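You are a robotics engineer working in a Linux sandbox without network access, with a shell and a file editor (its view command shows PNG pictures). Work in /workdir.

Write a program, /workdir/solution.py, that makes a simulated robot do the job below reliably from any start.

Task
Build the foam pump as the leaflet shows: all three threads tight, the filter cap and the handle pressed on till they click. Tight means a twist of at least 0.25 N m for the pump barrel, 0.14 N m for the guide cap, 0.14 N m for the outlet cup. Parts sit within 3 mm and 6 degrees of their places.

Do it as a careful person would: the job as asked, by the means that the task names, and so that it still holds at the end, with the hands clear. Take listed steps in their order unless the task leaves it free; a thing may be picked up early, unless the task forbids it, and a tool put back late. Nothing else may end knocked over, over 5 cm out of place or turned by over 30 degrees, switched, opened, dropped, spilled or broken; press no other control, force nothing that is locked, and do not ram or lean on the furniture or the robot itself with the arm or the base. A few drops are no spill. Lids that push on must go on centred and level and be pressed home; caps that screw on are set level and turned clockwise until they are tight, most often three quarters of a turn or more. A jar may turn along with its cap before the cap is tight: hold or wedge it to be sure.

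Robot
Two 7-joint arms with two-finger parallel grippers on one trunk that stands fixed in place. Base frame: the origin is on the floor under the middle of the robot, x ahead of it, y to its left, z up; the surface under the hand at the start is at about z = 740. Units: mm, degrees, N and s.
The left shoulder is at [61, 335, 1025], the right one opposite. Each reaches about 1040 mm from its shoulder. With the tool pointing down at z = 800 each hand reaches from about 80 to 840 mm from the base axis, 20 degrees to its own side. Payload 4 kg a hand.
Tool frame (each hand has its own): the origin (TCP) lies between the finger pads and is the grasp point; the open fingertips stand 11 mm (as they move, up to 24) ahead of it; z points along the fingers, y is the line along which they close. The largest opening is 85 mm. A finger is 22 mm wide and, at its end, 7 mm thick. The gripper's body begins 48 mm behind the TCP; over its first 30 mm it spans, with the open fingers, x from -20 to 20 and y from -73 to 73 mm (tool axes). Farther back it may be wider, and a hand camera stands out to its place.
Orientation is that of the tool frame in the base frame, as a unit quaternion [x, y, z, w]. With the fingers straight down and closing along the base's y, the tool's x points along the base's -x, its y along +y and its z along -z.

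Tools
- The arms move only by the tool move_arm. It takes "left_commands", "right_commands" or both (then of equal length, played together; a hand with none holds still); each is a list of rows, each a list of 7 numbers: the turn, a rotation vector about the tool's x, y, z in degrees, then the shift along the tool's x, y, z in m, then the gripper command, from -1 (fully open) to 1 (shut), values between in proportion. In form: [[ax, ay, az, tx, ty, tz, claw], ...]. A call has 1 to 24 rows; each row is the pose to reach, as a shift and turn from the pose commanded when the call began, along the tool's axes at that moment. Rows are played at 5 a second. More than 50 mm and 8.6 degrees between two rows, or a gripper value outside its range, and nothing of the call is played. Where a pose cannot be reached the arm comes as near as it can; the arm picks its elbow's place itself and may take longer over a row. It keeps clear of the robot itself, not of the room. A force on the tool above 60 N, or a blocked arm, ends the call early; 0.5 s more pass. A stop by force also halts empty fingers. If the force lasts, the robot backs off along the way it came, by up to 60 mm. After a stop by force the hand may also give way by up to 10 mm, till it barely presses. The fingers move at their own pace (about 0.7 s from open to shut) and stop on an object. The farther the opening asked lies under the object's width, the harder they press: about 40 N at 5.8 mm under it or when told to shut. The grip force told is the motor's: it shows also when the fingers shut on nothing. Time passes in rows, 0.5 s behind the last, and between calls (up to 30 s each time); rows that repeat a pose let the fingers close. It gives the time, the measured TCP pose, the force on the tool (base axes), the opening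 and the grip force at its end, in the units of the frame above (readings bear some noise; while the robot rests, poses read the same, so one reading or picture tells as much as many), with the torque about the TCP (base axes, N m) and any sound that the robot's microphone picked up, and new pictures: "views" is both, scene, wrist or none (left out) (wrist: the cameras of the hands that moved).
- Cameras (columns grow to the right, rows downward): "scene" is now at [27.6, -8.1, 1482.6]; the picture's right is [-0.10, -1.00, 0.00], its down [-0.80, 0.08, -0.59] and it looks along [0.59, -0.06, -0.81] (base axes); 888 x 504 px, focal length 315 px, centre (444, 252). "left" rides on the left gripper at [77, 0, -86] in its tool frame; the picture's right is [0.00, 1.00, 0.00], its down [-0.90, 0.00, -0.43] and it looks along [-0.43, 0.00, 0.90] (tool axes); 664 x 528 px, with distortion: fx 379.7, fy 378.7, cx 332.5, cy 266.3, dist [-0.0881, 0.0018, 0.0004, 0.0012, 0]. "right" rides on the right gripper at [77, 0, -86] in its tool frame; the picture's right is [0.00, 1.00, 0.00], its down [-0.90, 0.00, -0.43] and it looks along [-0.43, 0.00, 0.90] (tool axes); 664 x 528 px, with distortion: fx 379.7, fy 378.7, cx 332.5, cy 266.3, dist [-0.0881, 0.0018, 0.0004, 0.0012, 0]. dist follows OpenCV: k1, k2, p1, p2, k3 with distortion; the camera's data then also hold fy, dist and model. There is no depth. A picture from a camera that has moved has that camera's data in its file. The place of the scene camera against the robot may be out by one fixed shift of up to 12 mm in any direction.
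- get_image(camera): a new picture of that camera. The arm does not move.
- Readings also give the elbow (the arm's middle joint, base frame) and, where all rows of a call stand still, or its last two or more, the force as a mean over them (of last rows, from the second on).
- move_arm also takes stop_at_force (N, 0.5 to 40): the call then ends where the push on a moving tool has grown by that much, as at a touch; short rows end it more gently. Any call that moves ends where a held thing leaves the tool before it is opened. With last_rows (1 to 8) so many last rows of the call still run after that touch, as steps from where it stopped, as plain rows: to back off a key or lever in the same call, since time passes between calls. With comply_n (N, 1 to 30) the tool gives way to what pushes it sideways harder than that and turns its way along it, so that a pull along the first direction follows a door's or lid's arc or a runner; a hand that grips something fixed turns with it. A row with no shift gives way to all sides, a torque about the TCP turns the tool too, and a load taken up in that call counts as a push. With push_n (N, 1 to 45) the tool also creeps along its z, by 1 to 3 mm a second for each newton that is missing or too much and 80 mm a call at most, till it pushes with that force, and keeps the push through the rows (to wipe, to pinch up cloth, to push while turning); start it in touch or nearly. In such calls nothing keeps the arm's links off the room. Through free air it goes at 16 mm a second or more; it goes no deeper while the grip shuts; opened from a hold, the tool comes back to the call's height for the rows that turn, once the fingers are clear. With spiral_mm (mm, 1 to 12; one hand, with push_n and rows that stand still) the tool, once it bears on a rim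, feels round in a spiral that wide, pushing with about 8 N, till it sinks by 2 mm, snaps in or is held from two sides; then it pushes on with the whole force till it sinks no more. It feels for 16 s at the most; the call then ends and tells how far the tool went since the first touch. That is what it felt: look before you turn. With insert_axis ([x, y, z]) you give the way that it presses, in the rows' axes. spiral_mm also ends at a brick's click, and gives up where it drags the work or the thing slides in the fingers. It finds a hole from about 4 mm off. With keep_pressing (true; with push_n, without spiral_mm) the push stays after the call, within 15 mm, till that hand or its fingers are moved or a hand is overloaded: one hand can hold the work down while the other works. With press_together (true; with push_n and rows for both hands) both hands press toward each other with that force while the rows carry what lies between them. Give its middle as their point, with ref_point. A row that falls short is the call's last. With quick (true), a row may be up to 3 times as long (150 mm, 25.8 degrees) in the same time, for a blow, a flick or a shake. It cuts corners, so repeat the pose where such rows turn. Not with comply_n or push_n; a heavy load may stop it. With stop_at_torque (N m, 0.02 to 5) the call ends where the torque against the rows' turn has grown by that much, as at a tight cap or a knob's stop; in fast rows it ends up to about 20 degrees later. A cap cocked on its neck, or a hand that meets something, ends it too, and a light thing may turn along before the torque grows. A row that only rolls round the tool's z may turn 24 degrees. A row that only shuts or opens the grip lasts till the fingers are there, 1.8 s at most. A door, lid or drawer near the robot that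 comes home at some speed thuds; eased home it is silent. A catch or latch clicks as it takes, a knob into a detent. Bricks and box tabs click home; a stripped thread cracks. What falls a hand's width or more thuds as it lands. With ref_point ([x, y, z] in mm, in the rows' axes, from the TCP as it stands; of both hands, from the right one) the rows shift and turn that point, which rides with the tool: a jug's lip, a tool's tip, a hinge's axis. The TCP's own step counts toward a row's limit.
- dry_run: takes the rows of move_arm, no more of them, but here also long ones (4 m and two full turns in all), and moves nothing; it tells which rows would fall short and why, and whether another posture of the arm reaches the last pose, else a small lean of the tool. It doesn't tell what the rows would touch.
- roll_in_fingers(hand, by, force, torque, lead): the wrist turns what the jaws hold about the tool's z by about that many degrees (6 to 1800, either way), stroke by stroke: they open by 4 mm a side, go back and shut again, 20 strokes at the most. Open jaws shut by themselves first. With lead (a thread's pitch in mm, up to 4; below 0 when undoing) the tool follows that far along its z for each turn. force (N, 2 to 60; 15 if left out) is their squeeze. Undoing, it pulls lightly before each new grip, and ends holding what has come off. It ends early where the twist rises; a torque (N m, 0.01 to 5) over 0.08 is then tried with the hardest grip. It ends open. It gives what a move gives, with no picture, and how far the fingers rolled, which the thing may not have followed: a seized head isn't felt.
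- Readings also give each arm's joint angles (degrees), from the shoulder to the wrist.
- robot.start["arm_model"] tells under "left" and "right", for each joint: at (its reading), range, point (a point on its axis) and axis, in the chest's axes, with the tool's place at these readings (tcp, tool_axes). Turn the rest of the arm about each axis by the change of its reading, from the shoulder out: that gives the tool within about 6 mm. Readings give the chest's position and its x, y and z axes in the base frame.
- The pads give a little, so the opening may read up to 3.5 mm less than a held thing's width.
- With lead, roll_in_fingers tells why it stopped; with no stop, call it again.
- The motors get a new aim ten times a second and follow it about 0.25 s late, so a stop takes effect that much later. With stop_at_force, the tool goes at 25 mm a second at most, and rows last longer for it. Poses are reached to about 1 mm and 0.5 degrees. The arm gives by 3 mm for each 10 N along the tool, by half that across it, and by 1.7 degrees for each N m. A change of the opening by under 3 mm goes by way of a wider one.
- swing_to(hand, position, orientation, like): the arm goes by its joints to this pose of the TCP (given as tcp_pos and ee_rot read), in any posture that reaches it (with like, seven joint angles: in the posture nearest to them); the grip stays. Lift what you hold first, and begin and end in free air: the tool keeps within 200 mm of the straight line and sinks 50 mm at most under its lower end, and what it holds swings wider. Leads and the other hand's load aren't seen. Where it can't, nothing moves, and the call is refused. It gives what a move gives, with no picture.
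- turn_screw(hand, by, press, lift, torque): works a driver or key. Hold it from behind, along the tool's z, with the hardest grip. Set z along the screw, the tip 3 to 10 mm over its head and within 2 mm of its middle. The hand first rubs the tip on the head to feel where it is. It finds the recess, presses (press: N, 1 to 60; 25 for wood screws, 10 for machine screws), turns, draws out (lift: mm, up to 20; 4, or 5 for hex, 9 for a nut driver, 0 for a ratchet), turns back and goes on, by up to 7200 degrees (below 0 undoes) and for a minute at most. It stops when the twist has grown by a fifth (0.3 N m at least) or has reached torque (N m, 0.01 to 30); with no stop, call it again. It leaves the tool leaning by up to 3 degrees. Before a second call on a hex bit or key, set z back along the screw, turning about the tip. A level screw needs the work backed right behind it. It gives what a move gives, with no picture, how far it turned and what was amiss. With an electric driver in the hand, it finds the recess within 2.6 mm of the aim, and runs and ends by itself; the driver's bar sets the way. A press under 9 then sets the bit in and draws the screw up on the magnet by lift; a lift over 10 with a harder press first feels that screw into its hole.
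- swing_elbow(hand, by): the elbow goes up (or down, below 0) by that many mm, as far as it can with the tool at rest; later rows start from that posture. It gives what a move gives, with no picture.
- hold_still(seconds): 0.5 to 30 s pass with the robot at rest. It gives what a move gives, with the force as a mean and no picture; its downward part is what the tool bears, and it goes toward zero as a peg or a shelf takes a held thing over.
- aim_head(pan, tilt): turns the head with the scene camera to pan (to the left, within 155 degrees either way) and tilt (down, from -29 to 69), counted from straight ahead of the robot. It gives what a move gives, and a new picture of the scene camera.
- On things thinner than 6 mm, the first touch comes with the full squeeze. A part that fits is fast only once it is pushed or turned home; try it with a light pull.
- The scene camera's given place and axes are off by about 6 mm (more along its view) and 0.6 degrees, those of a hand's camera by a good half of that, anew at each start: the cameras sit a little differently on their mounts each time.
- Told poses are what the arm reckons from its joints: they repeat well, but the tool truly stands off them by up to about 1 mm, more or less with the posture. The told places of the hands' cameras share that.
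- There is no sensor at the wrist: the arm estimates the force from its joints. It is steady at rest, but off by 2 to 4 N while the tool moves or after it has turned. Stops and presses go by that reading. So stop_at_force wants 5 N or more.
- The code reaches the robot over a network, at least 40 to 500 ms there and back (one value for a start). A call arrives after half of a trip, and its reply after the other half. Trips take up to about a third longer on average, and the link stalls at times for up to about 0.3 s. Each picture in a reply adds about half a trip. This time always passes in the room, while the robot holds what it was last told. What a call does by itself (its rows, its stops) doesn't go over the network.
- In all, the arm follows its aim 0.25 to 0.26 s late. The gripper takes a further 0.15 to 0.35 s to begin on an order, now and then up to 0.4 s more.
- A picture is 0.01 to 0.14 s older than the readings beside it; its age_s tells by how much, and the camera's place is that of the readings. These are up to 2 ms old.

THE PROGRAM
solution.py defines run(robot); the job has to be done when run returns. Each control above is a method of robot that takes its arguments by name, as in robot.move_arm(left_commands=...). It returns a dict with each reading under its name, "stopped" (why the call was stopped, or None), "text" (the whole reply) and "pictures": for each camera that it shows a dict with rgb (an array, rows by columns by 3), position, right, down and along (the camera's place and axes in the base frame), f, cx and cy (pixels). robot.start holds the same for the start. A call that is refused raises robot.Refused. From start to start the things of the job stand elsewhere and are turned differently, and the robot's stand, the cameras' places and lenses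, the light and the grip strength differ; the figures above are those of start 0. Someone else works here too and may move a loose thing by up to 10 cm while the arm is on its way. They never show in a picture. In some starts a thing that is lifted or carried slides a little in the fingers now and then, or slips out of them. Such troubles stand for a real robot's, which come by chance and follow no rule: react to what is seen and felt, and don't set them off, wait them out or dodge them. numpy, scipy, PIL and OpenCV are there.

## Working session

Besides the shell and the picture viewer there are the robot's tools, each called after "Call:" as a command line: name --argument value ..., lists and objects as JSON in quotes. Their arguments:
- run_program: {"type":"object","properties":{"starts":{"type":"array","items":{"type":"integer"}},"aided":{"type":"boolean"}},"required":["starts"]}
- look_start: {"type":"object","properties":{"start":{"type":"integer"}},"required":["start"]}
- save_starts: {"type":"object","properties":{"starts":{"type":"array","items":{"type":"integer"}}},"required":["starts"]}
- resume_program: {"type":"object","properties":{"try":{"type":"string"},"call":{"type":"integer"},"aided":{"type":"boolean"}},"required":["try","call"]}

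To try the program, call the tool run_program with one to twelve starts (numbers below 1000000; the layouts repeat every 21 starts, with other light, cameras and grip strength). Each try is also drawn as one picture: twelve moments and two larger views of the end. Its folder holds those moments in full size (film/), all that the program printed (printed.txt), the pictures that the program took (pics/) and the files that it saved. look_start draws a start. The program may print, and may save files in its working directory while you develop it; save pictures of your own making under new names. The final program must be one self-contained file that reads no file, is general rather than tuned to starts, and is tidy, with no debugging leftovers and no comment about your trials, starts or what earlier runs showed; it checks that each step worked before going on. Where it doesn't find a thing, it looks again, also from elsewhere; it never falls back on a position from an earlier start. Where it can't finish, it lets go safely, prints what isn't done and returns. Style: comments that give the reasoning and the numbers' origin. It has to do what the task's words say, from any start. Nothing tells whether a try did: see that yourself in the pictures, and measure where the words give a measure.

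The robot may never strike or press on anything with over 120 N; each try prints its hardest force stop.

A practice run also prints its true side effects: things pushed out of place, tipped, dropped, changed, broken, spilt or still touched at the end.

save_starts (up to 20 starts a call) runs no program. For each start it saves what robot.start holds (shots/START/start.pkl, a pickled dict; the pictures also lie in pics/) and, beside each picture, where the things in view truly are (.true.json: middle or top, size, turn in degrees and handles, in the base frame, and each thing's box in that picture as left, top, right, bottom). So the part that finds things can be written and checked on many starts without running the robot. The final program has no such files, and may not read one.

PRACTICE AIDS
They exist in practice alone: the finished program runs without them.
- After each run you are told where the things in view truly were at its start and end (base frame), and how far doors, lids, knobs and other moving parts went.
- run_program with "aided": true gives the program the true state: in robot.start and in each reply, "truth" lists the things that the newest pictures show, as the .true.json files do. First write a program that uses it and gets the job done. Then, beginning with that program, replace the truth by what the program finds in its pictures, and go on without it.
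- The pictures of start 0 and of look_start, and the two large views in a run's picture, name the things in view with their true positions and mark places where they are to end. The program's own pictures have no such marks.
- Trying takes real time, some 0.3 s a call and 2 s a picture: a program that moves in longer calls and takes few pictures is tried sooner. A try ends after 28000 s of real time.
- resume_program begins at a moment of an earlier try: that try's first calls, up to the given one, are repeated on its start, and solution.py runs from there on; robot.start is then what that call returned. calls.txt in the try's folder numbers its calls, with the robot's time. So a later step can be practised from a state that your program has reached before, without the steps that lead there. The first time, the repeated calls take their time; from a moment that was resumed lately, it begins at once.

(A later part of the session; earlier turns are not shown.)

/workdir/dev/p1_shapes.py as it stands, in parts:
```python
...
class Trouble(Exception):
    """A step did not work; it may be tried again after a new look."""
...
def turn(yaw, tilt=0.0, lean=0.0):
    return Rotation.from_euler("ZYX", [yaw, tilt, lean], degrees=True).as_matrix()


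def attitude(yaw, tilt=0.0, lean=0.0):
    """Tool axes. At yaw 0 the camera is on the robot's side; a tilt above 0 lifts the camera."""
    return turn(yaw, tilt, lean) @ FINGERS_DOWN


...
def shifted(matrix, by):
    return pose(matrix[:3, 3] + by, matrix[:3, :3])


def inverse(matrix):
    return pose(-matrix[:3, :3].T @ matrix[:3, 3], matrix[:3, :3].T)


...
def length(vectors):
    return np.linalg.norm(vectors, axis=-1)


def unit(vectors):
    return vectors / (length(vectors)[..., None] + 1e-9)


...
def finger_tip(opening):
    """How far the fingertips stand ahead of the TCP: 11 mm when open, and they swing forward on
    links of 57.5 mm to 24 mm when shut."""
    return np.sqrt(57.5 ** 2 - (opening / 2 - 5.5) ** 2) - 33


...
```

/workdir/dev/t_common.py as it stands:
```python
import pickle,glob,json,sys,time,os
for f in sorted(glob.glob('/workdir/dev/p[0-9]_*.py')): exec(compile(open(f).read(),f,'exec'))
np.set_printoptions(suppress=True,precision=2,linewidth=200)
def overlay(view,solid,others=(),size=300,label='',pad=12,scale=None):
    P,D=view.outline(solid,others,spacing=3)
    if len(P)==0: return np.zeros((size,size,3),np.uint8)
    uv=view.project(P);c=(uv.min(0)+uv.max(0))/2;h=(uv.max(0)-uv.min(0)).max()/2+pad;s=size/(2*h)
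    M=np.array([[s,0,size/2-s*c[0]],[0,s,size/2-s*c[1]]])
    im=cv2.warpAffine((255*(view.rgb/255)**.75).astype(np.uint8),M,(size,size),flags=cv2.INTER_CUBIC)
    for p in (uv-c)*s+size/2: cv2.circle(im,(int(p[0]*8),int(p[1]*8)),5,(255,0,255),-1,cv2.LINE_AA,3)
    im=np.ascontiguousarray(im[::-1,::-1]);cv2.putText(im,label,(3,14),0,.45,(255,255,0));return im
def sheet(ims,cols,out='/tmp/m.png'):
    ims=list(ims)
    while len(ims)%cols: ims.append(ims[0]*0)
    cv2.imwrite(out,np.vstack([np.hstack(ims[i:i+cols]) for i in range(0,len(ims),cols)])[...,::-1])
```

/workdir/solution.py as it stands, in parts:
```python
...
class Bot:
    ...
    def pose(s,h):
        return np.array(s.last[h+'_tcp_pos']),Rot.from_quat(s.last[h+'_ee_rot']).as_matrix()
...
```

View /workdir/start0/pics/000_scene.png

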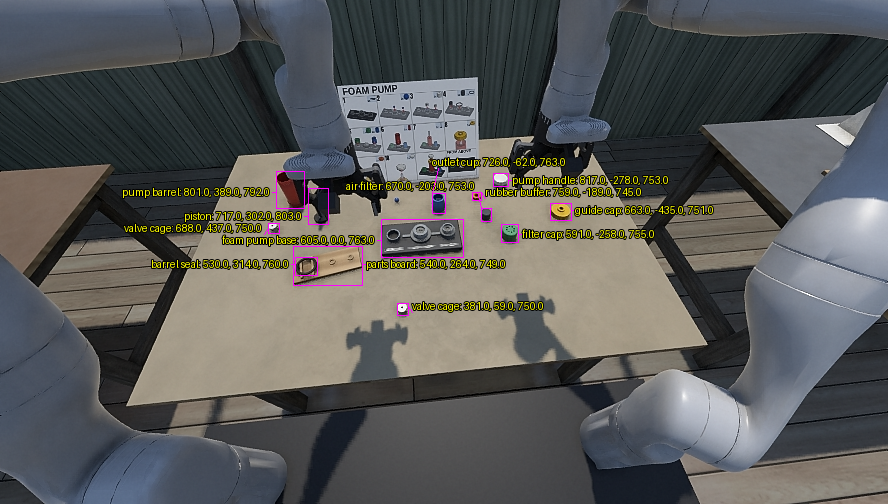

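```bash
cd /workdir; cat dev/lib1.py; cat dev/e3.py; cat dev/t1.py; cat dev/t2.py; cat dev/shots.py; cat shots/0/pics/*scene*.true.json | head -c 3500
```

```text
import numpy as np, pickle, json
from scipy.spatial.transform import Rotation as Rot
CAM_P=np.array([77.,0,-86]); CAM_A=np.array([-0.43,0,0.903])
DOWN=np.array([[-1.,0,0],[0,1,0],[0,0,-1]])
def Rz(a): return Rot.from_euler('z',a,degrees=True).as_matrix()
def Ry(a): return Rot.from_euler('y',a,degrees=True).as_matrix()
def Rx(a): return Rot.from_euler('x',a,degrees=True).as_matrix()
def tip(w): return 11+np.sqrt(57.5**2-(w/2-5.5)**2)-44
def claw(w): return float(np.clip(1-2*w/85,-1,1))
class Bot:
    def __init__(s,robot):
        s.r=robot; s.last=robot.start; s.shots=[]
        s.claw={h:(claw(s.last[h+'_grip_width']) if s.last[h+'_gripper_force']<3 else 1.) for h in ('left','right')}
        s.cmd={h:s.pose(h) for h in ('left','right')}
    def pose(s,h):
        return np.array(s.last[h+'_tcp_pos']),Rot.from_quat(s.last[h+'_ee_rot']).as_matrix()
    def rep(s,h,tag=''):
        l=s.last; p1,R1=s.pose(h); p,R=s.cmd[h]
        extra=[k+'='+str(l[k]) for k in l if k not in KNOWN and 'mean force' not in k and not k.startswith('stop')]
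        print(f"{l['clock']:.1f} {h[0]} {tag} p",np.round(p1,1),'err',np.round(p1-p,1),np.round(np.degrees(Rot.from_matrix(R1@R.T).as_rotvec()),2),'F',l[h+'_wrist_force'],'M',l[h+'_moment'],'w',l[h+'_grip_width'],l[h+'_gripper_force'],'j7',l[h+'_joint angles'][6],l['stopped'] or '',*extra)
    def go(s,h,p=None,R=None,w=None,step=45.,views='none',hold=0,tag='',**kw):
        if p is None: p=s.cmd[h][0]
        if R is None: R=s.cmd[h][1]
        p=np.array(p,float)
        if w is not None: s.claw[h]=claw(w)
        while True:
            p0,R0=s.cmd[h]
            d=R0.T@(p-p0); rv=np.degrees(Rot.from_matrix(R0.T@R).as_rotvec())
            n=max(1,int(np.ceil(np.linalg.norm(d)/step)),int(np.ceil(np.linalg.norm(rv)/8)))
            m=min(n,24)
            rows=[[float(x) for x in [*(rv*i/n),*(d*i/n/1000),s.claw[h]]] for i in range(1,m+1)]
            rows+=rows[-1:]*min(hold,24-m)
            s.last=s.r.move_arm(**{h+'_commands':rows},views=views if n<=24 else 'none',**kw)
            s.cmd[h]=(p0+R0@d*m/n,R0@Rot.from_rotvec(np.radians(rv*m/n)).as_matrix())
            short=any('out of reach' in k for k in s.last)
            if n<=24 or s.last['stopped'] or short: break
        s.rep(h,tag)
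        if short or s.last['stopped'] or 'push_n' in kw or 'comply_n' in kw: s.cmd[h]=s.pose(h)
        return s.last
    def swing(s,h,p,R,like=None):
        kw={} if like is None else {'like':like}
        s.last=s.r.swing_to(hand=h,position=[float(x) for x in p],orientation=[float(x) for x in Rot.from_matrix(R).as_quat()],**kw)
        s.cmd[h]=(np.array(p,float),R); s.rep(h,'swing'); print(s.last[h+'_joint angles'])
    def shot(s,h,tag):
        r=s.r.get_image(camera=h)
        s.shots.append(dict(tag=tag,hand=h,pic=r['pictures'][h],poses={k:s.pose(k) for k in ('left','right')},truth=r.get('truth'),w={k:s.last[k+'_grip_width'] for k in ('left','right')}))
        return r
    def save(s,name='shots.pkl'): pickle.dump(s.shots,open(name,'wb'))
KNOWN={'stopped','text','clock','truth','pictures','chest position','chest axes','head pan, tilt','arm_model'}|{h+k for h in('left','right') for k in('_tcp_pos','_ee_rot','_wrist_force','_moment','_grip_width','_gripper_force','_joint angles','_elbow'," joints allow a turn about the tool's z of")}
def run(robot):
    b=Bot(robot)
    P={'cage':('left',414,13,759,24,10),'seal':('left',565,249,763,57,6),'piston':('left',546,391,865,12,25),'barrel':('left',715,69,845,50,25),
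       'buffer':('right',611,-237,751,24,8),'filter':('right',408,-167,766,28,12),'guide':('right',487,3,762,56,14),'handle':('right',705,-172,767,40,10),'cup':('right',589,-476,787,38,15),'fcap':('right',726,-48,770,42,15)}
    try:
        b.go('right',[400,-450,1050],DOWN)
        b.go('left',[480,100,1000],DOWN)
        for yaw in (0,45,90,135,180):
            R=Rz(yaw)@DOWN
            b.go('left',np.array([605,-50,900])+R[:,0]*-5,R,hold=2); b.shot('left',f'base_hi{yaw}')
            b.go('left',np.array([605,-50,830])+R[:,0]*-25,R,hold=2); b.shot('left',f'base_lo{yaw}')
            b.go('left',[605,-50,900])
        b.go('left',[500,0,950],Rz(90)@DOWN); b.go('left',R=DOWN)
        b.go('left',[450,300,1000],DOWN)
        cur=None
        for name,(h,x,y,top,d,dep) in P.items():
            o='right' if h=='left' else 'left'; sg=1 if h=='left' else -1
            if cur!=h:
                if cur:
                    b.go(o,[430,-sg*450,1050],DOWN); b.go(h,[430,sg*450,1100]); b.go(h,R=DOWN)
                Ro=Rz(25.4*sg)@Rx(90*sg)@DOWN
                C=np.array([420,-sg*330,1050.])
                b.go(o,C-Ro@CAM_P+[0,-sg*0,0],Ro,w=85); cur=h
            if name in('barrel','fcap'):
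                Rt=Rz(-20*sg)@Ry(-15)@DOWN if name=='barrel' else Rz(15)@Ry(-12)@DOWN
                R=Rt
            else: R=DOWN if name!='seal' else Rz(5)@DOWN
            b.go(h,[x-40,y,940],R,w=85)
            b.go(h,np.array([x,y,top])-R[:,2]*45-R[:,0]*20,hold=2); b.shot(h,name+'_a')
            b.go(h,np.array([x,y,top])-R[:,2]*25-R[:,0]*10,hold=2); b.shot(h,name+'_b')
            g=np.array([x,y,top-dep])-R[:,2]*tip(d)
            b.go(h,g+[0,0,35],w=min(85,d+22))
            b.go(h,g,step=15,hold=2,stop_at_force=10)
            b.go(h,w=0,tag='grip '+name)
            b.go(h,g+[-30,0,130],tag='lifted'); b.shot(h,name+'_held')
            Rs=Rz(90*sg)@DOWN if name not in('barrel','fcap') else Rz(90*sg)@Ry(-15 if name=='barrel' else -12)@DOWN
            L=tip(d)-dep+(top-740 if name!='seal' else 5)
            drop=tip(d)-dep+(top-740)/2 if name!='seal' else 20
            b.go(h,[420,sg*50,1050+drop],Rs)
            b.go(h,C+[0,sg*235,drop],Rs,hold=2); b.shot(o,name+'_side')
            b.go(h,[420,sg*50,1050+drop],Rs)
            for ang in (60,):
                Rt=Rx(-ang*sg)@DOWN
                b.go(h,[420,sg*80,1100],Rt)
                b.go(h,C+[0,sg*165,0]-Rt[:,2]*L,hold=2); b.shot(o,name+f'_under{ang}')
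                b.go(h,[420,sg*80,1100])
            b.go(h,[450,sg*150,1050],R)
            b.go(h,g+[-30,0,130],R)
            b.go(h,g+[0,0,8])
            b.go(h,g-[0,0,2],step=2,stop_at_force=6)
            b.go(h,w=min(85,d+22)); b.go(h,g+[-20,0,120])
    finally:
        b.save()
exec(open('t_common.py').read())
S=pickle.load(open('../runs/005_start6/shots.pkl','rb'))
x=np.load('cal6L.npy');x[:3]+=1.4*np.array([0,-.43,-.9]);cal={'left':nudge(x[:6]),'right':np.eye(4)}
P={'cage':(CAGE,414,13),'seal':(SEAL,565,249),'piston':(PISTON,546,391),'barrel':(BARREL,715,69),'buffer':(BUFFER,611,-237),'guide':(GUIDE_CAP,487,3),'handle':(HANDLE,705,-172),'cup':(CUP,589,-476),'fcap':(FILTER_CAP,726,-48)}
ims=[]
for n,(k,px,py) in P.items():
    ss=[s for s in S if s['tag'] in(n+'_a',n+'_b')];h=ss[0]['hand']
    V=[View(s['pic'],cal[h],placed(hand_solid(85),pose(*s['poses'][h]))) for s in ss]
    t=time.time()
    f=pose((px,py,758 if n=='seal' else 740))
    f,sc=best_frame(V,k.solid,[shifted(f,UP*z) for z in(-4,-2,0,2,4)],grid(6,.7))
    f,q=refine(V,k.solid,f,[3,3,3,0,0,0])
    print(n,f[:3,3],round(sc,2),round(q,2),round(time.time()-t,2))
    ims.append(overlay(V[1],placed(k.solid,f),size=480,label=n))
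V=[View(s['pic'],cal['left'],placed(hand_solid(85),pose(*s['poses']['left']))) for s in S if s['tag'].startswith('base')]
f,q=refine(V,BASE,pose((604.6,-51,740),turn(-89.7)),[3,3,3,0,0,1]);print(f[:3,3],q)
ims+=[overlay(V[1],placed(BASE[i:i+1],f),size=480) for i in(0,2,3)]
sheet(ims,4)
exec(open('t_common.py').read())
S=pickle.load(open('../runs/005_start6/shots.pkl','rb'))
x=np.load('cal6L.npy');x[:3]-=1.4*np.array([0,-.43,-.9]);cal=nudge(x[:6])
ss=[s for s in S if s['tag'].startswith('base')]
Ms=[inverse(pose(*s['poses']['left']))@told_pose(s['pic']) for s in ss]
M=pose(np.mean([m[:3,3] for m in Ms],0),Rotation.from_matrix([m[:3,:3] for m in Ms]).mean().as_matrix());print(M,np.std([m[:3,3] for m in Ms],0))
s=[s for s in S if s['tag']=='piston_a'][0];print(s['w'])
v=View(s['pic'],cal,[]);T=v.told@inverse(M)
ims=[]
for sg in(-1,1):
    c=v.project(carry(T,np.array([0,sg*46,-5.])));sc=6;size=900
    A=np.array([[sc,0,size/2-sc*c[0]],[0,sc,size/2-sc*c[1]]])
    im=cv2.warpAffine((255*(v.rgb/255)**.5).astype(np.uint8),A,(size,size),flags=cv2.INTER_CUBIC)
    cs=list(itertools.product((-11,11),(sg*42.6,sg*49.6),(-26.5,11)))
    for a,b in itertools.combinations(cs,2):
        if (np.array(a)!=b).sum()==1:
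            for p in (v.project(carry(T,line(np.array(a),np.array(b),1)[0]))-c)*sc+size/2: cv2.circle(im,(int(p[0]),int(p[1])),1,(255,0,255),-1)
    ims.append(im)
sheet(ims,2)
import pickle,sys,numpy as np,cv2
# shots.py pkl out cols crop(x0,y0,x1,y1|-) scale rot tagregex
import re
S=pickle.load(open(sys.argv[1],'rb'));cols=int(sys.argv[3]);sc=float(sys.argv[5]);rot=int(sys.argv[6])
ims=[]
for s in S:
    if not re.search(sys.argv[7],s['tag']): continue
    m=s['pic']['rgb']
    if sys.argv[4]!='-':
        a=[int(v) for v in sys.argv[4].split(',')];m=m[a[1]:a[3],a[0]:a[2]]
    m=np.ascontiguousarray(np.rot90(m,rot));m=cv2.resize(m,None,fx=sc,fy=sc,interpolation=cv2.INTER_CUBIC)
    cv2.putText(m,s['tag'],(3,14),0,0.5,(255,255,0),1);ims.append(m)
while len(ims)%cols: ims.append(ims[0]*0)
cv2.imwrite(sys.argv[2],np.vstack([np.hstack(ims[i:i+cols]) for i in range(0,len(ims),cols)])[...,::-1])
{"time_s": 0.0, "things": [{"name": "marble", "centre": [767.0, 69.0, 748.0], "size": [16.0, 16.0, 16.0], "yaw": 15.0, "tilt": 0, "foot_top_z": [740.0, 756.0]}, {"name": "valve cage", "centre": [381.0, 59.0, 750.0], "size": [24.0, 24.0, 19.0], "yaw": -19.0, "tilt": 0, "foot_top_z": [740.0, 759.0], "box": [397, 303, 408, 315]}, {"name": "marble", "centre": [622.0, 176.0, 748.0], "size": [16.0, 16.0, 16.0], "yaw": 131.0, "tilt": 0, "foot_top_z": [740.0, 756.0]}, {"name": "valve cage", "centre": [688.0, 437.0, 750.0], "size": [24.0, 24.0, 19.0], "yaw": 89.0, "tilt": 0, "foot_top_z": [740.0, 759.0], "box": [268, 223, 279, 233]}, {"name": "barrel seal", "centre": [530.0, 314.0, 760.0], "size": [57.0, 57.0, 5.0], "yaw": -79.0, "tilt": 0, "foot_top_z": [758.0, 763.0], "box": [295, 257, 317, 275]}, {"name": "piston", "centre": [717.0, 302.0, 803.0], "size": [43.0, 43.0, 125.0], "yaw": -171.0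, "tilt": 0, "foot_top_z": [740.0, 865.0], "box": [308, 188, 328, 224]}, {"name": "rubber buffer", "centre": [759.0, -189.0, 745.0], "size": [28.0, 28.0, 11.0], "yaw": 134.0, "tilt": 0, "foot_top_z": [740.0, 751.0], "box": [472, 192, 481, 200]}, {"name": "air filter", "centre": [670.0, -203.0, 753.0], "size": [30.0, 30.0, 26.0], "yaw": -135.0, "tilt": 0, "foot_top_z": [740.0, 766.0], "box": [481, 208, 491, 221]}, {"name": "pump barrel", "centre": [801.0, 389.0, 792.0], "size": [56.0, 56.0, 105.0], "yaw": -133.0, "tilt": 0, "foot_top_z": [740.0, 845.0], "box": [276, 171, 304, 208]}, {"name": "guide cap", "centre": [663.0, -435.0, 751.0], "size": [59.0, 59.0, 22.0], "yaw": 148.0, "tilt": 0, "foot_top_z": [740.0, 762.0], "box": [550, 203, 571, 220]}, {"name": "pump handle", "centre": [817.0, -278.0, 753.0], "size": [48.0, 48.0, 27.0], "yaw": -179.0, "tilt": 0, "foot_top_z": [740.0, 767.0], "box": [493, 173, 508, 186]}, {"name": "outlet cup", "centre": [726.0, -62.0, 763.0], "size": [42.0, 42.0, 47.0], "yaw": 117.0, "tilt": 0, "foot_top_z": [740.0, 787.0], "box": [432, 193, 445, 213]}, {"name": "filter cap", "centre": [591.0, -258.0, 755.0], "size": [45.0, 45.0, 30.0], "yaw": 94.0, "tilt": 0, "foot_top_z": [740.0, 770.0], "box": [501, 224, 518, 242]}, {"name": "parts board", "centre": [540.0, 264.0, 749.0], "size": [180.0, 76.0, 18.0], "yaw": -79.0, "tilt": 0, "foot_top_z": [740.0, 758.0], "box": [293, 246, 362, 285]}, {"name": "foam pump base", "centre": [605.0, 0.0, 763.0], "size": [230.0, 110.0, 45.0], "yaw": -90.0, "tilt": 0, "foot_top_z": [740.0, 785.0], "box": [381, 219, 463, 257]}]}
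```

```bash
cd /workdir; python3 -c "
import pickle
s=pickle.load(open('runs/005_start6/shots.pkl','rb'))
print(type(s),len(s))
for e in (s if isinstance(s,list) else s.items()):
    print(e['tag'] if isinstance(e,dict) else e[0], [k for k in e] if isinstance(e,dict) else '')
    " | head -80; ls runs/005_start6
```

```text
<class 'list'> 60
base_hi0 ['tag', 'hand', 'pic', 'poses', 'truth', 'w']
base_lo0 ['tag', 'hand', 'pic', 'poses', 'truth', 'w']
base_hi45 ['tag', 'hand', 'pic', 'poses', 'truth', 'w']
base_lo45 ['tag', 'hand', 'pic', 'poses', 'truth', 'w']
base_hi90 ['tag', 'hand', 'pic', 'poses', 'truth', 'w']
base_lo90 ['tag', 'hand', 'pic', 'poses', 'truth', 'w']
base_hi135 ['tag', 'hand', 'pic', 'poses', 'truth', 'w']
base_lo135 ['tag', 'hand', 'pic', 'poses', 'truth', 'w']
base_hi180 ['tag', 'hand', 'pic', 'poses', 'truth', 'w']
base_lo180 ['tag', 'hand', 'pic', 'poses', 'truth', 'w']
cage_a ['tag', 'hand', 'pic', 'poses', 'truth', 'w']
cage_b ['tag', 'hand', 'pic', 'poses', 'truth', 'w']
cage_held ['tag', 'hand', 'pic', 'poses', 'truth', 'w']
cage_side ['tag', 'hand', 'pic', 'poses', 'truth', 'w']
cage_under60 ['tag', 'hand', 'pic', 'poses', 'truth', 'w']
seal_a ['tag', 'hand', 'pic', 'poses', 'truth', 'w']
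seal_b ['tag', 'hand', 'pic', 'poses', 'truth', 'w']
seal_held ['tag', 'hand', 'pic', 'poses', 'truth', 'w']
seal_side ['tag', 'hand', 'pic', 'poses', 'truth', 'w']
seal_under60 ['tag', 'hand', 'pic', 'poses', 'truth', 'w']
piston_a ['tag', 'hand', 'pic', 'poses', 'truth', 'w']
piston_b ['tag', 'hand', 'pic', 'poses', 'truth', 'w']
piston_held ['tag', 'hand', 'pic', 'poses', 'truth', 'w']
piston_side ['tag', 'hand', 'pic', 'poses', 'truth', 'w']
piston_under60 ['tag', 'hand', 'pic', 'poses', 'truth', 'w']
barrel_a ['tag', 'hand', 'pic', 'poses', 'truth', 'w']
barrel_b ['tag', 'hand', 'pic', 'poses', 'truth', 'w']
barrel_held ['tag', 'hand', 'pic', 'poses', 'truth', 'w']
barrel_side ['tag', 'hand', 'pic', 'poses', 'truth', 'w']
barrel_under60 ['tag', 'hand', 'pic', 'poses', 'truth', 'w']
buffer_a ['tag', 'hand', 'pic', 'poses', 'truth', 'w']
buffer_b ['tag', 'hand', 'pic', 'poses', 'truth', 'w']
buffer_held ['tag', 'hand', 'pic', 'poses', 'truth', 'w']
buffer_side ['tag', 'hand', 'pic', 'poses', 'truth', 'w']
buffer_under60 ['tag', 'hand', 'pic', 'poses', 'truth', 'w']
filter_a ['tag', 'hand', 'pic', 'poses', 'truth', 'w']
filter_b ['tag', 'hand', 'pic', 'poses', 'truth', 'w']
filter_held ['tag', 'hand', 'pic', 'poses', 'truth', 'w']
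filter_side ['tag', 'hand', 'pic', 'poses', 'truth', 'w']
filter_under60 ['tag', 'hand', 'pic', 'poses', 'truth', 'w']
guide_a ['tag', 'hand', 'pic', 'poses', 'truth', 'w']
guide_b ['tag', 'hand', 'pic', 'poses', 'truth', 'w']
guide_held ['tag', 'hand', 'pic', 'poses', 'truth', 'w']
guide_side ['tag', 'hand', 'pic', 'poses', 'truth', 'w']
guide_under60 ['tag', 'hand', 'pic', 'poses', 'truth', 'w']
handle_a ['tag', 'hand', 'pic', 'poses', 'truth', 'w']
handle_b ['tag', 'hand', 'pic', 'poses', 'truth', 'w']
handle_held ['tag', 'hand', 'pic', 'poses', 'truth', 'w']
handle_side ['tag', 'hand', 'pic', 'poses', 'truth', 'w']
handle_under60 ['tag', 'hand', 'pic', 'poses', 'truth', 'w']
cup_a ['tag', 'hand', 'pic', 'poses', 'truth', 'w']
cup_b ['tag', 'hand', 'pic', 'poses', 'truth', 'w']
cup_held ['tag', 'hand', 'pic', 'poses', 'truth', 'w']
cup_side ['tag', 'hand', 'pic', 'poses', 'truth', 'w']
cup_under60 ['tag', 'hand', 'pic', 'poses', 'truth', 'w']
fcap_a ['tag', 'hand', 'pic', 'poses', 'truth', 'w']
fcap_b ['tag', 'hand', 'pic', 'poses', 'truth', 'w']
fcap_held ['tag', 'hand', 'pic', 'poses', 'truth', 'w']
fcap_side ['tag', 'hand', 'pic', 'poses', 'truth', 'w']
fcap_under60 ['tag', 'hand', 'pic', 'poses', 'truth', 'w']
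calls.txt
film
film.png
pics
printed.txt
shots.pkl
solution.py
```

```bash
cd /workdir/dev; python3 shots.py ../runs/005_start6/shots.pkl /tmp/m.png 3 - 1 2 'base_(hi|lo)(0|90|135)$'; python3 shots.py ../runs/005_start6/shots.pkl /tmp/m2.png 4 - 0.75 2 '_held'
```

```text
(no output)
```

View /tmp/m.png

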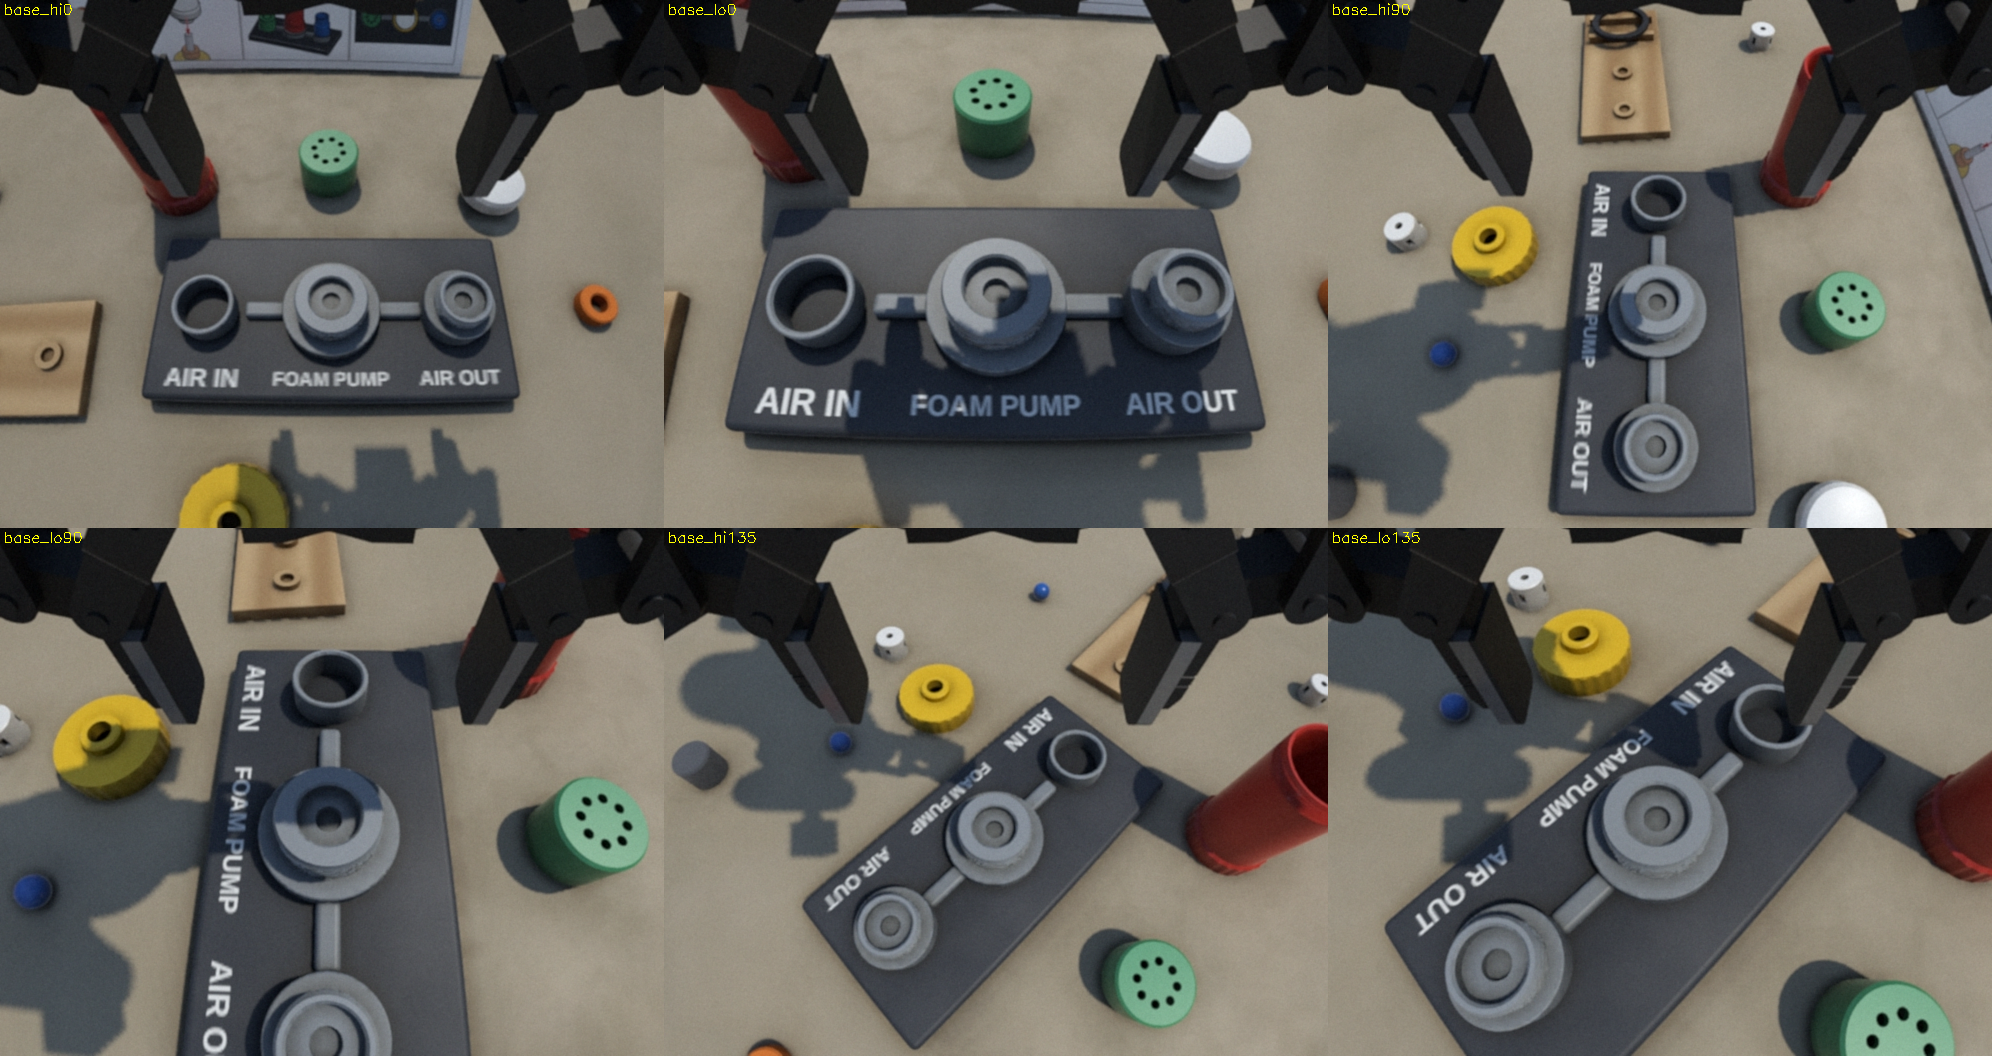

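View /tmp/m2.png

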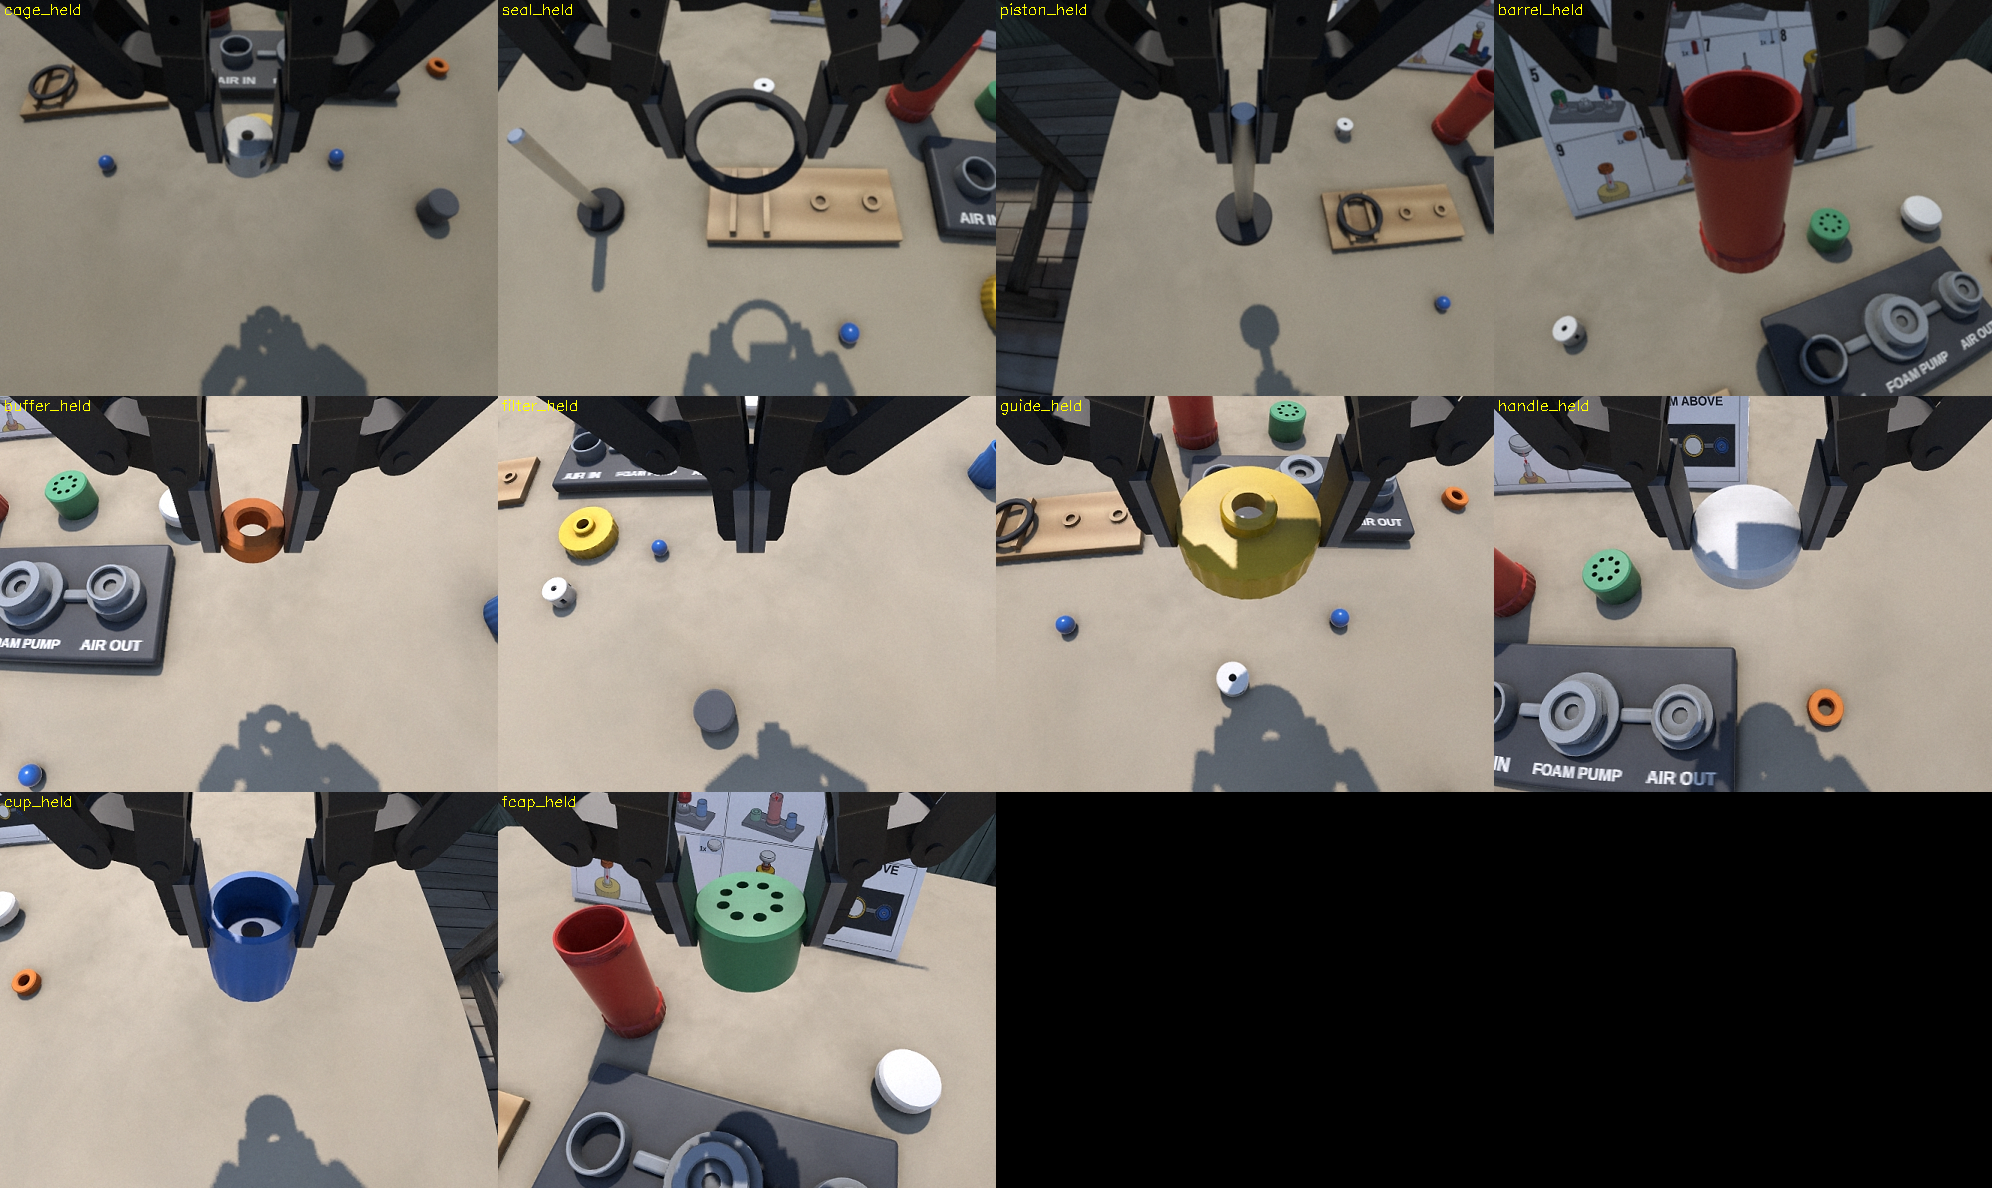

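```bash
cd /workdir/dev; python3 t2.py
```

```text
[[  0.    -0.9   -0.43  76.98]
 [  1.    -0.     0.    -0.08]
 [ -0.    -0.43   0.9  -86.78]
 [  0.     0.     0.     1.  ]] [0.24 0.28 0.09]
{'left': 85.3, 'right': 85.3}
```

View /tmp/m.png

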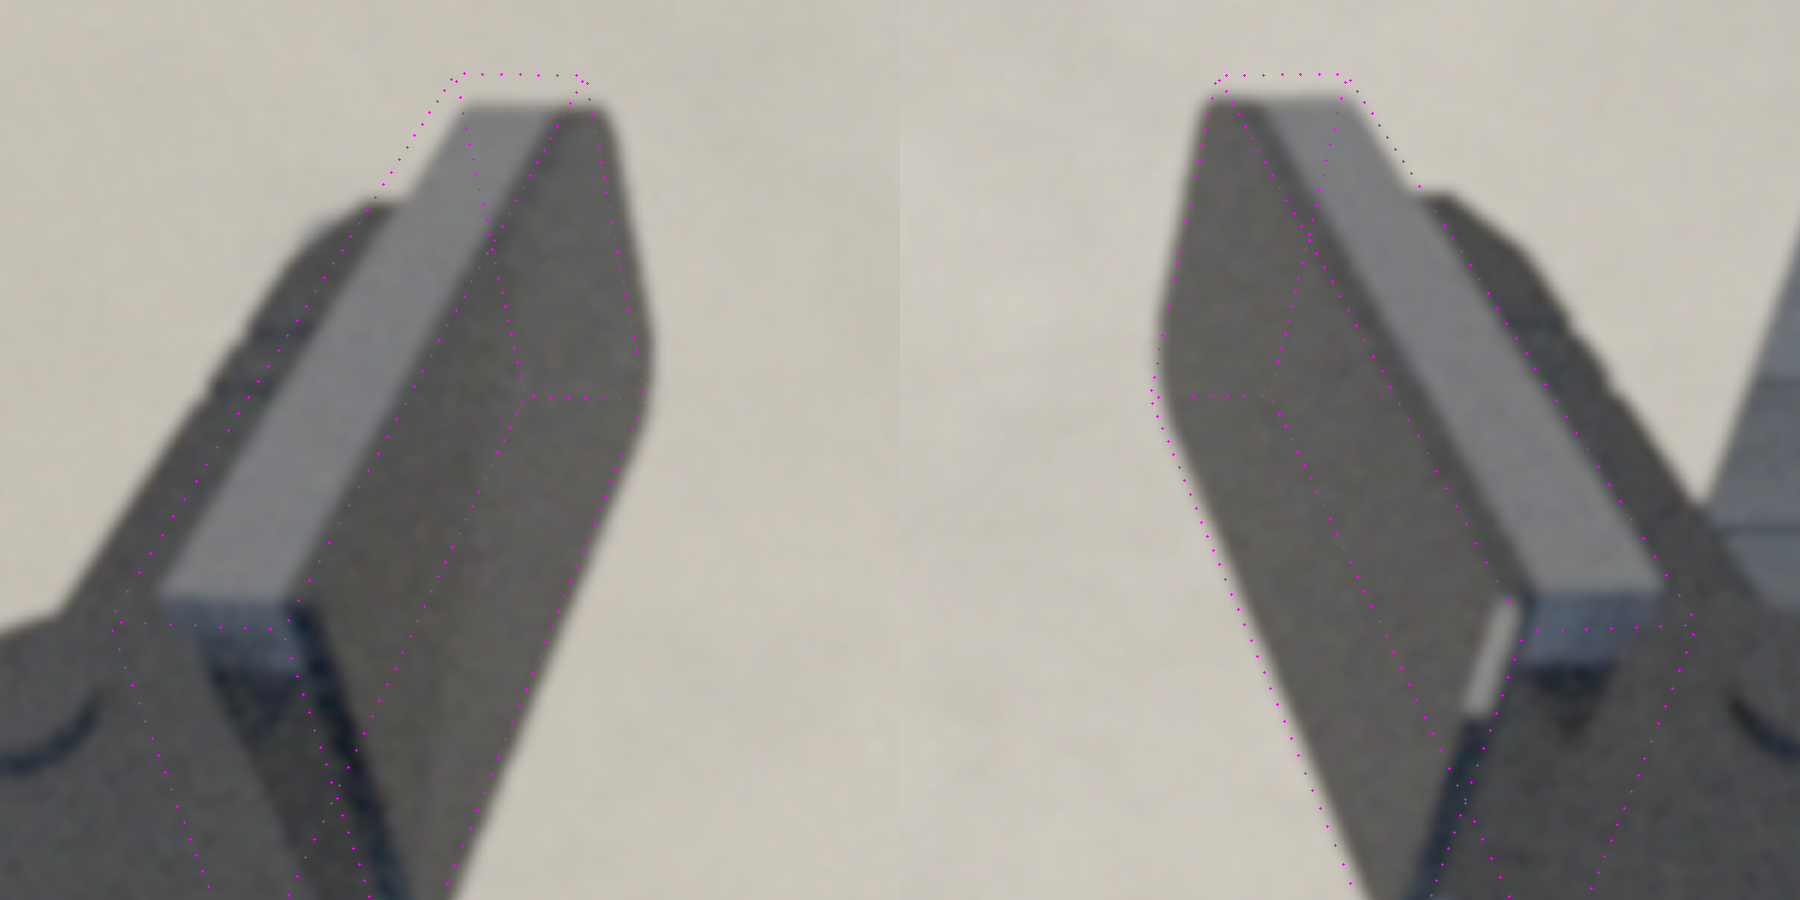

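```bash
cd /workdir/dev; cat > p4_arm.py <<'EOF'


# -------------------------------------------------------------------------------------- arms

OPEN = 85.0
WRIST = 310  # from the TCP back to the wrist's centre, by the arm's model
REACH = 722  # upper arm and forearm add up to 735; the rest keeps the elbow bent


class Arm:
    """One arm: its readings, what it can reach, and its moves between poses of the base frame."""

    def __init__(self, robot, name):
        self.robot, self.name, self.side = robot, name, 1 if name == "left" else -1
        self.shoulder = robot.start["chest position"] + np.array([61.0, 335.0 * self.side, 0.0])
        self.read(robot.start)
        self.opening, self.held = OPEN, None
        self.mounts, self.correction = [], pose()

    def read(self, reply):
        self.reply = reply
        self.at = pose(reply[self.name + "_tcp_pos"], Rotation.from_quat(reply[self.name + "_ee_rot"]).as_matrix())
        self.width = reply[self.name + "_grip_width"]
        return reply

    def bearing(self, point):
        x, y, _ = point - self.shoulder
        return np.degrees(np.arctan2(y, x))

    def angles(self, tool):
        """Yaw, tilt and lean, the yaw counted on the side to which this wrist is free to turn."""
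        yaw, tilt, lean = Rotation.from_matrix(tool[:3, :3] @ FINGERS_DOWN).as_euler("ZYX", degrees=True)
        return np.array([self.side * ((self.side * yaw + 60) % 360 - 60), tilt, lean])

    def stretch(self, tool):
        return length(tool[:3, 3] - WRIST * tool[:3, 2] - self.shoulder)

    def reaches(self, tool):
        """The last joint is at its limit with the camera on the shoulder's side, so the yaw keeps
        15 degrees off that. A wrist within 330 mm of the shoulder would fold the arm up."""
        yaw = self.angles(tool)[0]
        turned = self.side * (yaw - self.bearing(tool[:3, 3] - WRIST * tool[:3, 2]))
        return 330 < self.stretch(tool) <= REACH + 0.1 and 15 <= turned <= 300 and self.side * yaw < 285

    def within_reach(self, tool):
        """The pose, drawn level towards the shoulder as far as need be."""
        x, y, z = tool[:3, 3] - WRIST * tool[:3, 2] - self.shoulder
        excess = np.hypot(x, y) - np.sqrt(max(REACH ** 2 - z ** 2, 0))
        return shifted(tool, -max(excess, 0) * unit(np.array([x, y, 0.0])))

    def between(self, start, end):
        """Poses from start to end, a row apart: 44 mm and 7.5 degrees keep under the rows' limits."""
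        first, last = self.angles(start), self.angles(end)
        count = 1 + int(max(length(end[:3, 3] - start[:3, 3]) / 44, length(last - first) / 7.5))
        return [pose(start[:3, 3] + t * (end[:3, 3] - start[:3, 3]), attitude(*(first + t * (last - first))))
                for t in np.arange(1, count + 1) / count]

    def play(self, poses, **options):
        """Run through the poses, 24 to a call, until the end or a stop. Rows count from the pose
        read, so a force stop or a row that fell short leaves no lasting error."""
        claw = float(np.clip(1 - 2 * self.opening / OPEN, -1, 1))
        origin = self.at
        for first in range(0, len(poses), 24):
            rows = []
            for tool in poses[first:first + 24]:
                step = inverse(origin) @ tool
                rows.append([*Rotation.from_matrix(step[:3, :3]).as_rotvec(degrees=True), *step[:3, 3] / 1000, claw])
            self.read(self.robot.move_arm(**{self.name + "_commands": np.array(rows).tolist()}, **options))
            origin = poses[first:first + 24][-1]
            if self.reply["stopped"] or any("out of reach" in key for key in self.reply):
                return False
        return True

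    def go(self, *stations, **options):
        way = zip((self.at,) + stations, stations)
        return self.play([tool for start, end in way for tool in self.between(start, end)], **options)

    def settle(self, tool, tolerance=0.25):
        """Poses are reached only to about 1 mm, but the readings show the rest: make it up."""
        for _ in range(4):
            if not self.go(tool):
                raise Trouble(f"the {self.name} arm was stopped: {self.reply['stopped']}")
            if length(self.at[:3, 3] - tool[:3, 3]) < tolerance:
                return

    def grip(self, opening):
        self.opening = opening
        return self.play([self.at])
EOF
cat > e4.py <<'EOF'
import pickle,time
def run(robot):
    np.set_printoptions(suppress=True,precision=2,linewidth=200)
    A={h:Arm(robot,h) for h in('left','right')};shots=[];t0=time.time()
    def shot(h,tag):
        r=robot.get_image(camera=h)
        for a in A.values(): a.read(r)
        shots.append(dict(tag=tag,hand=h,pic=r['pictures'][h],at={k:a.at for k,a in A.items()},w={k:a.width for k,a in A.items()},truth=r.get('truth')))
    def go(a,T,tag=''):
        ok=a.go(T);e=inverse(T)@a.at
        print(a.reply['clock'],a.name,tag,ok,a.at[:3,3]-T[:3,3],Rotation.from_matrix(e[:3,:3]).as_rotvec(degrees=True),a.reply[a.name+'_joint angles'],a.reply['stopped'])
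    try:
        for tag,(x,y,z,yaw,tilt) in dict(s1=(420,260,1130,5,0),s2=(600,280,1100,15,-15)).items():
            for a in A.values(): go(a,pose((x,a.side*y,z),attitude(a.side*yaw,tilt)),tag)
            for h in A: shot(h,tag)
        for a in A.values(): go(a,pose((380,a.side*520,1100),attitude(a.side*50)),'park')
        shot('scene','scene')
        T=[t for s in shots for t in s['truth'] if t['name']=='foam pump base'][0];c=np.array(T['centre'][:2]+[0])
        for a in A.values():
            az=a.bearing(c)
            for i,(dy,z) in enumerate(((20,885),(110,900),(200,885))):
                R=attitude(az+a.side*dy);P=a.within_reach(pose(c+UP*z-15*R[:,0],R))
                if i==0: go(a,a.within_reach(shifted(P,UP*60)))
                go(a,P,'cal');shot(a.name,f'cal{i}')
            # touch the plate between the stations
            P=a.within_reach(pose(c+[-35,a.side*40,830],R));a.opening=20
            go(a,P)
            for k in range(3): go(a,P,'again')
            if length(P[:2,3]-c[:2]-[-35,a.side*40])<6:
                go(a,shifted(P,-UP*35))
                a.go(shifted(P,-UP*60),stop_at_force=6);print('touch',a.at[:3,3],a.width,finger_tip(a.width),a.at[2,3]-finger_tip(a.width),a.reply[a.name+'_wrist_force'],a.reply['stopped'])
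                shots.append(dict(tag='touch',hand=a.name,z=a.at[2,3]-finger_tip(a.width),F=a.reply[a.name+'_wrist_force']))
            go(a,a.within_reach(shifted(P,UP*100)));a.opening=85
            go(a,pose((380,a.side*520,1100),attitude(a.side*50)),'park')
        a=A['left'];print(robot.dry_run(left_commands=[[0,0,0,0,0,0.1,-1],[0,0,0,-.9,0,0.1,-1]]))
    finally:
        pickle.dump(shots,open('shots.pkl','wb'));print('wall',time.time()-t0)
EOF
cat p1_*.py p2_*.py p3_*.py p4_*.py e4.py > ../solution.py
```

```text
(no output)
```

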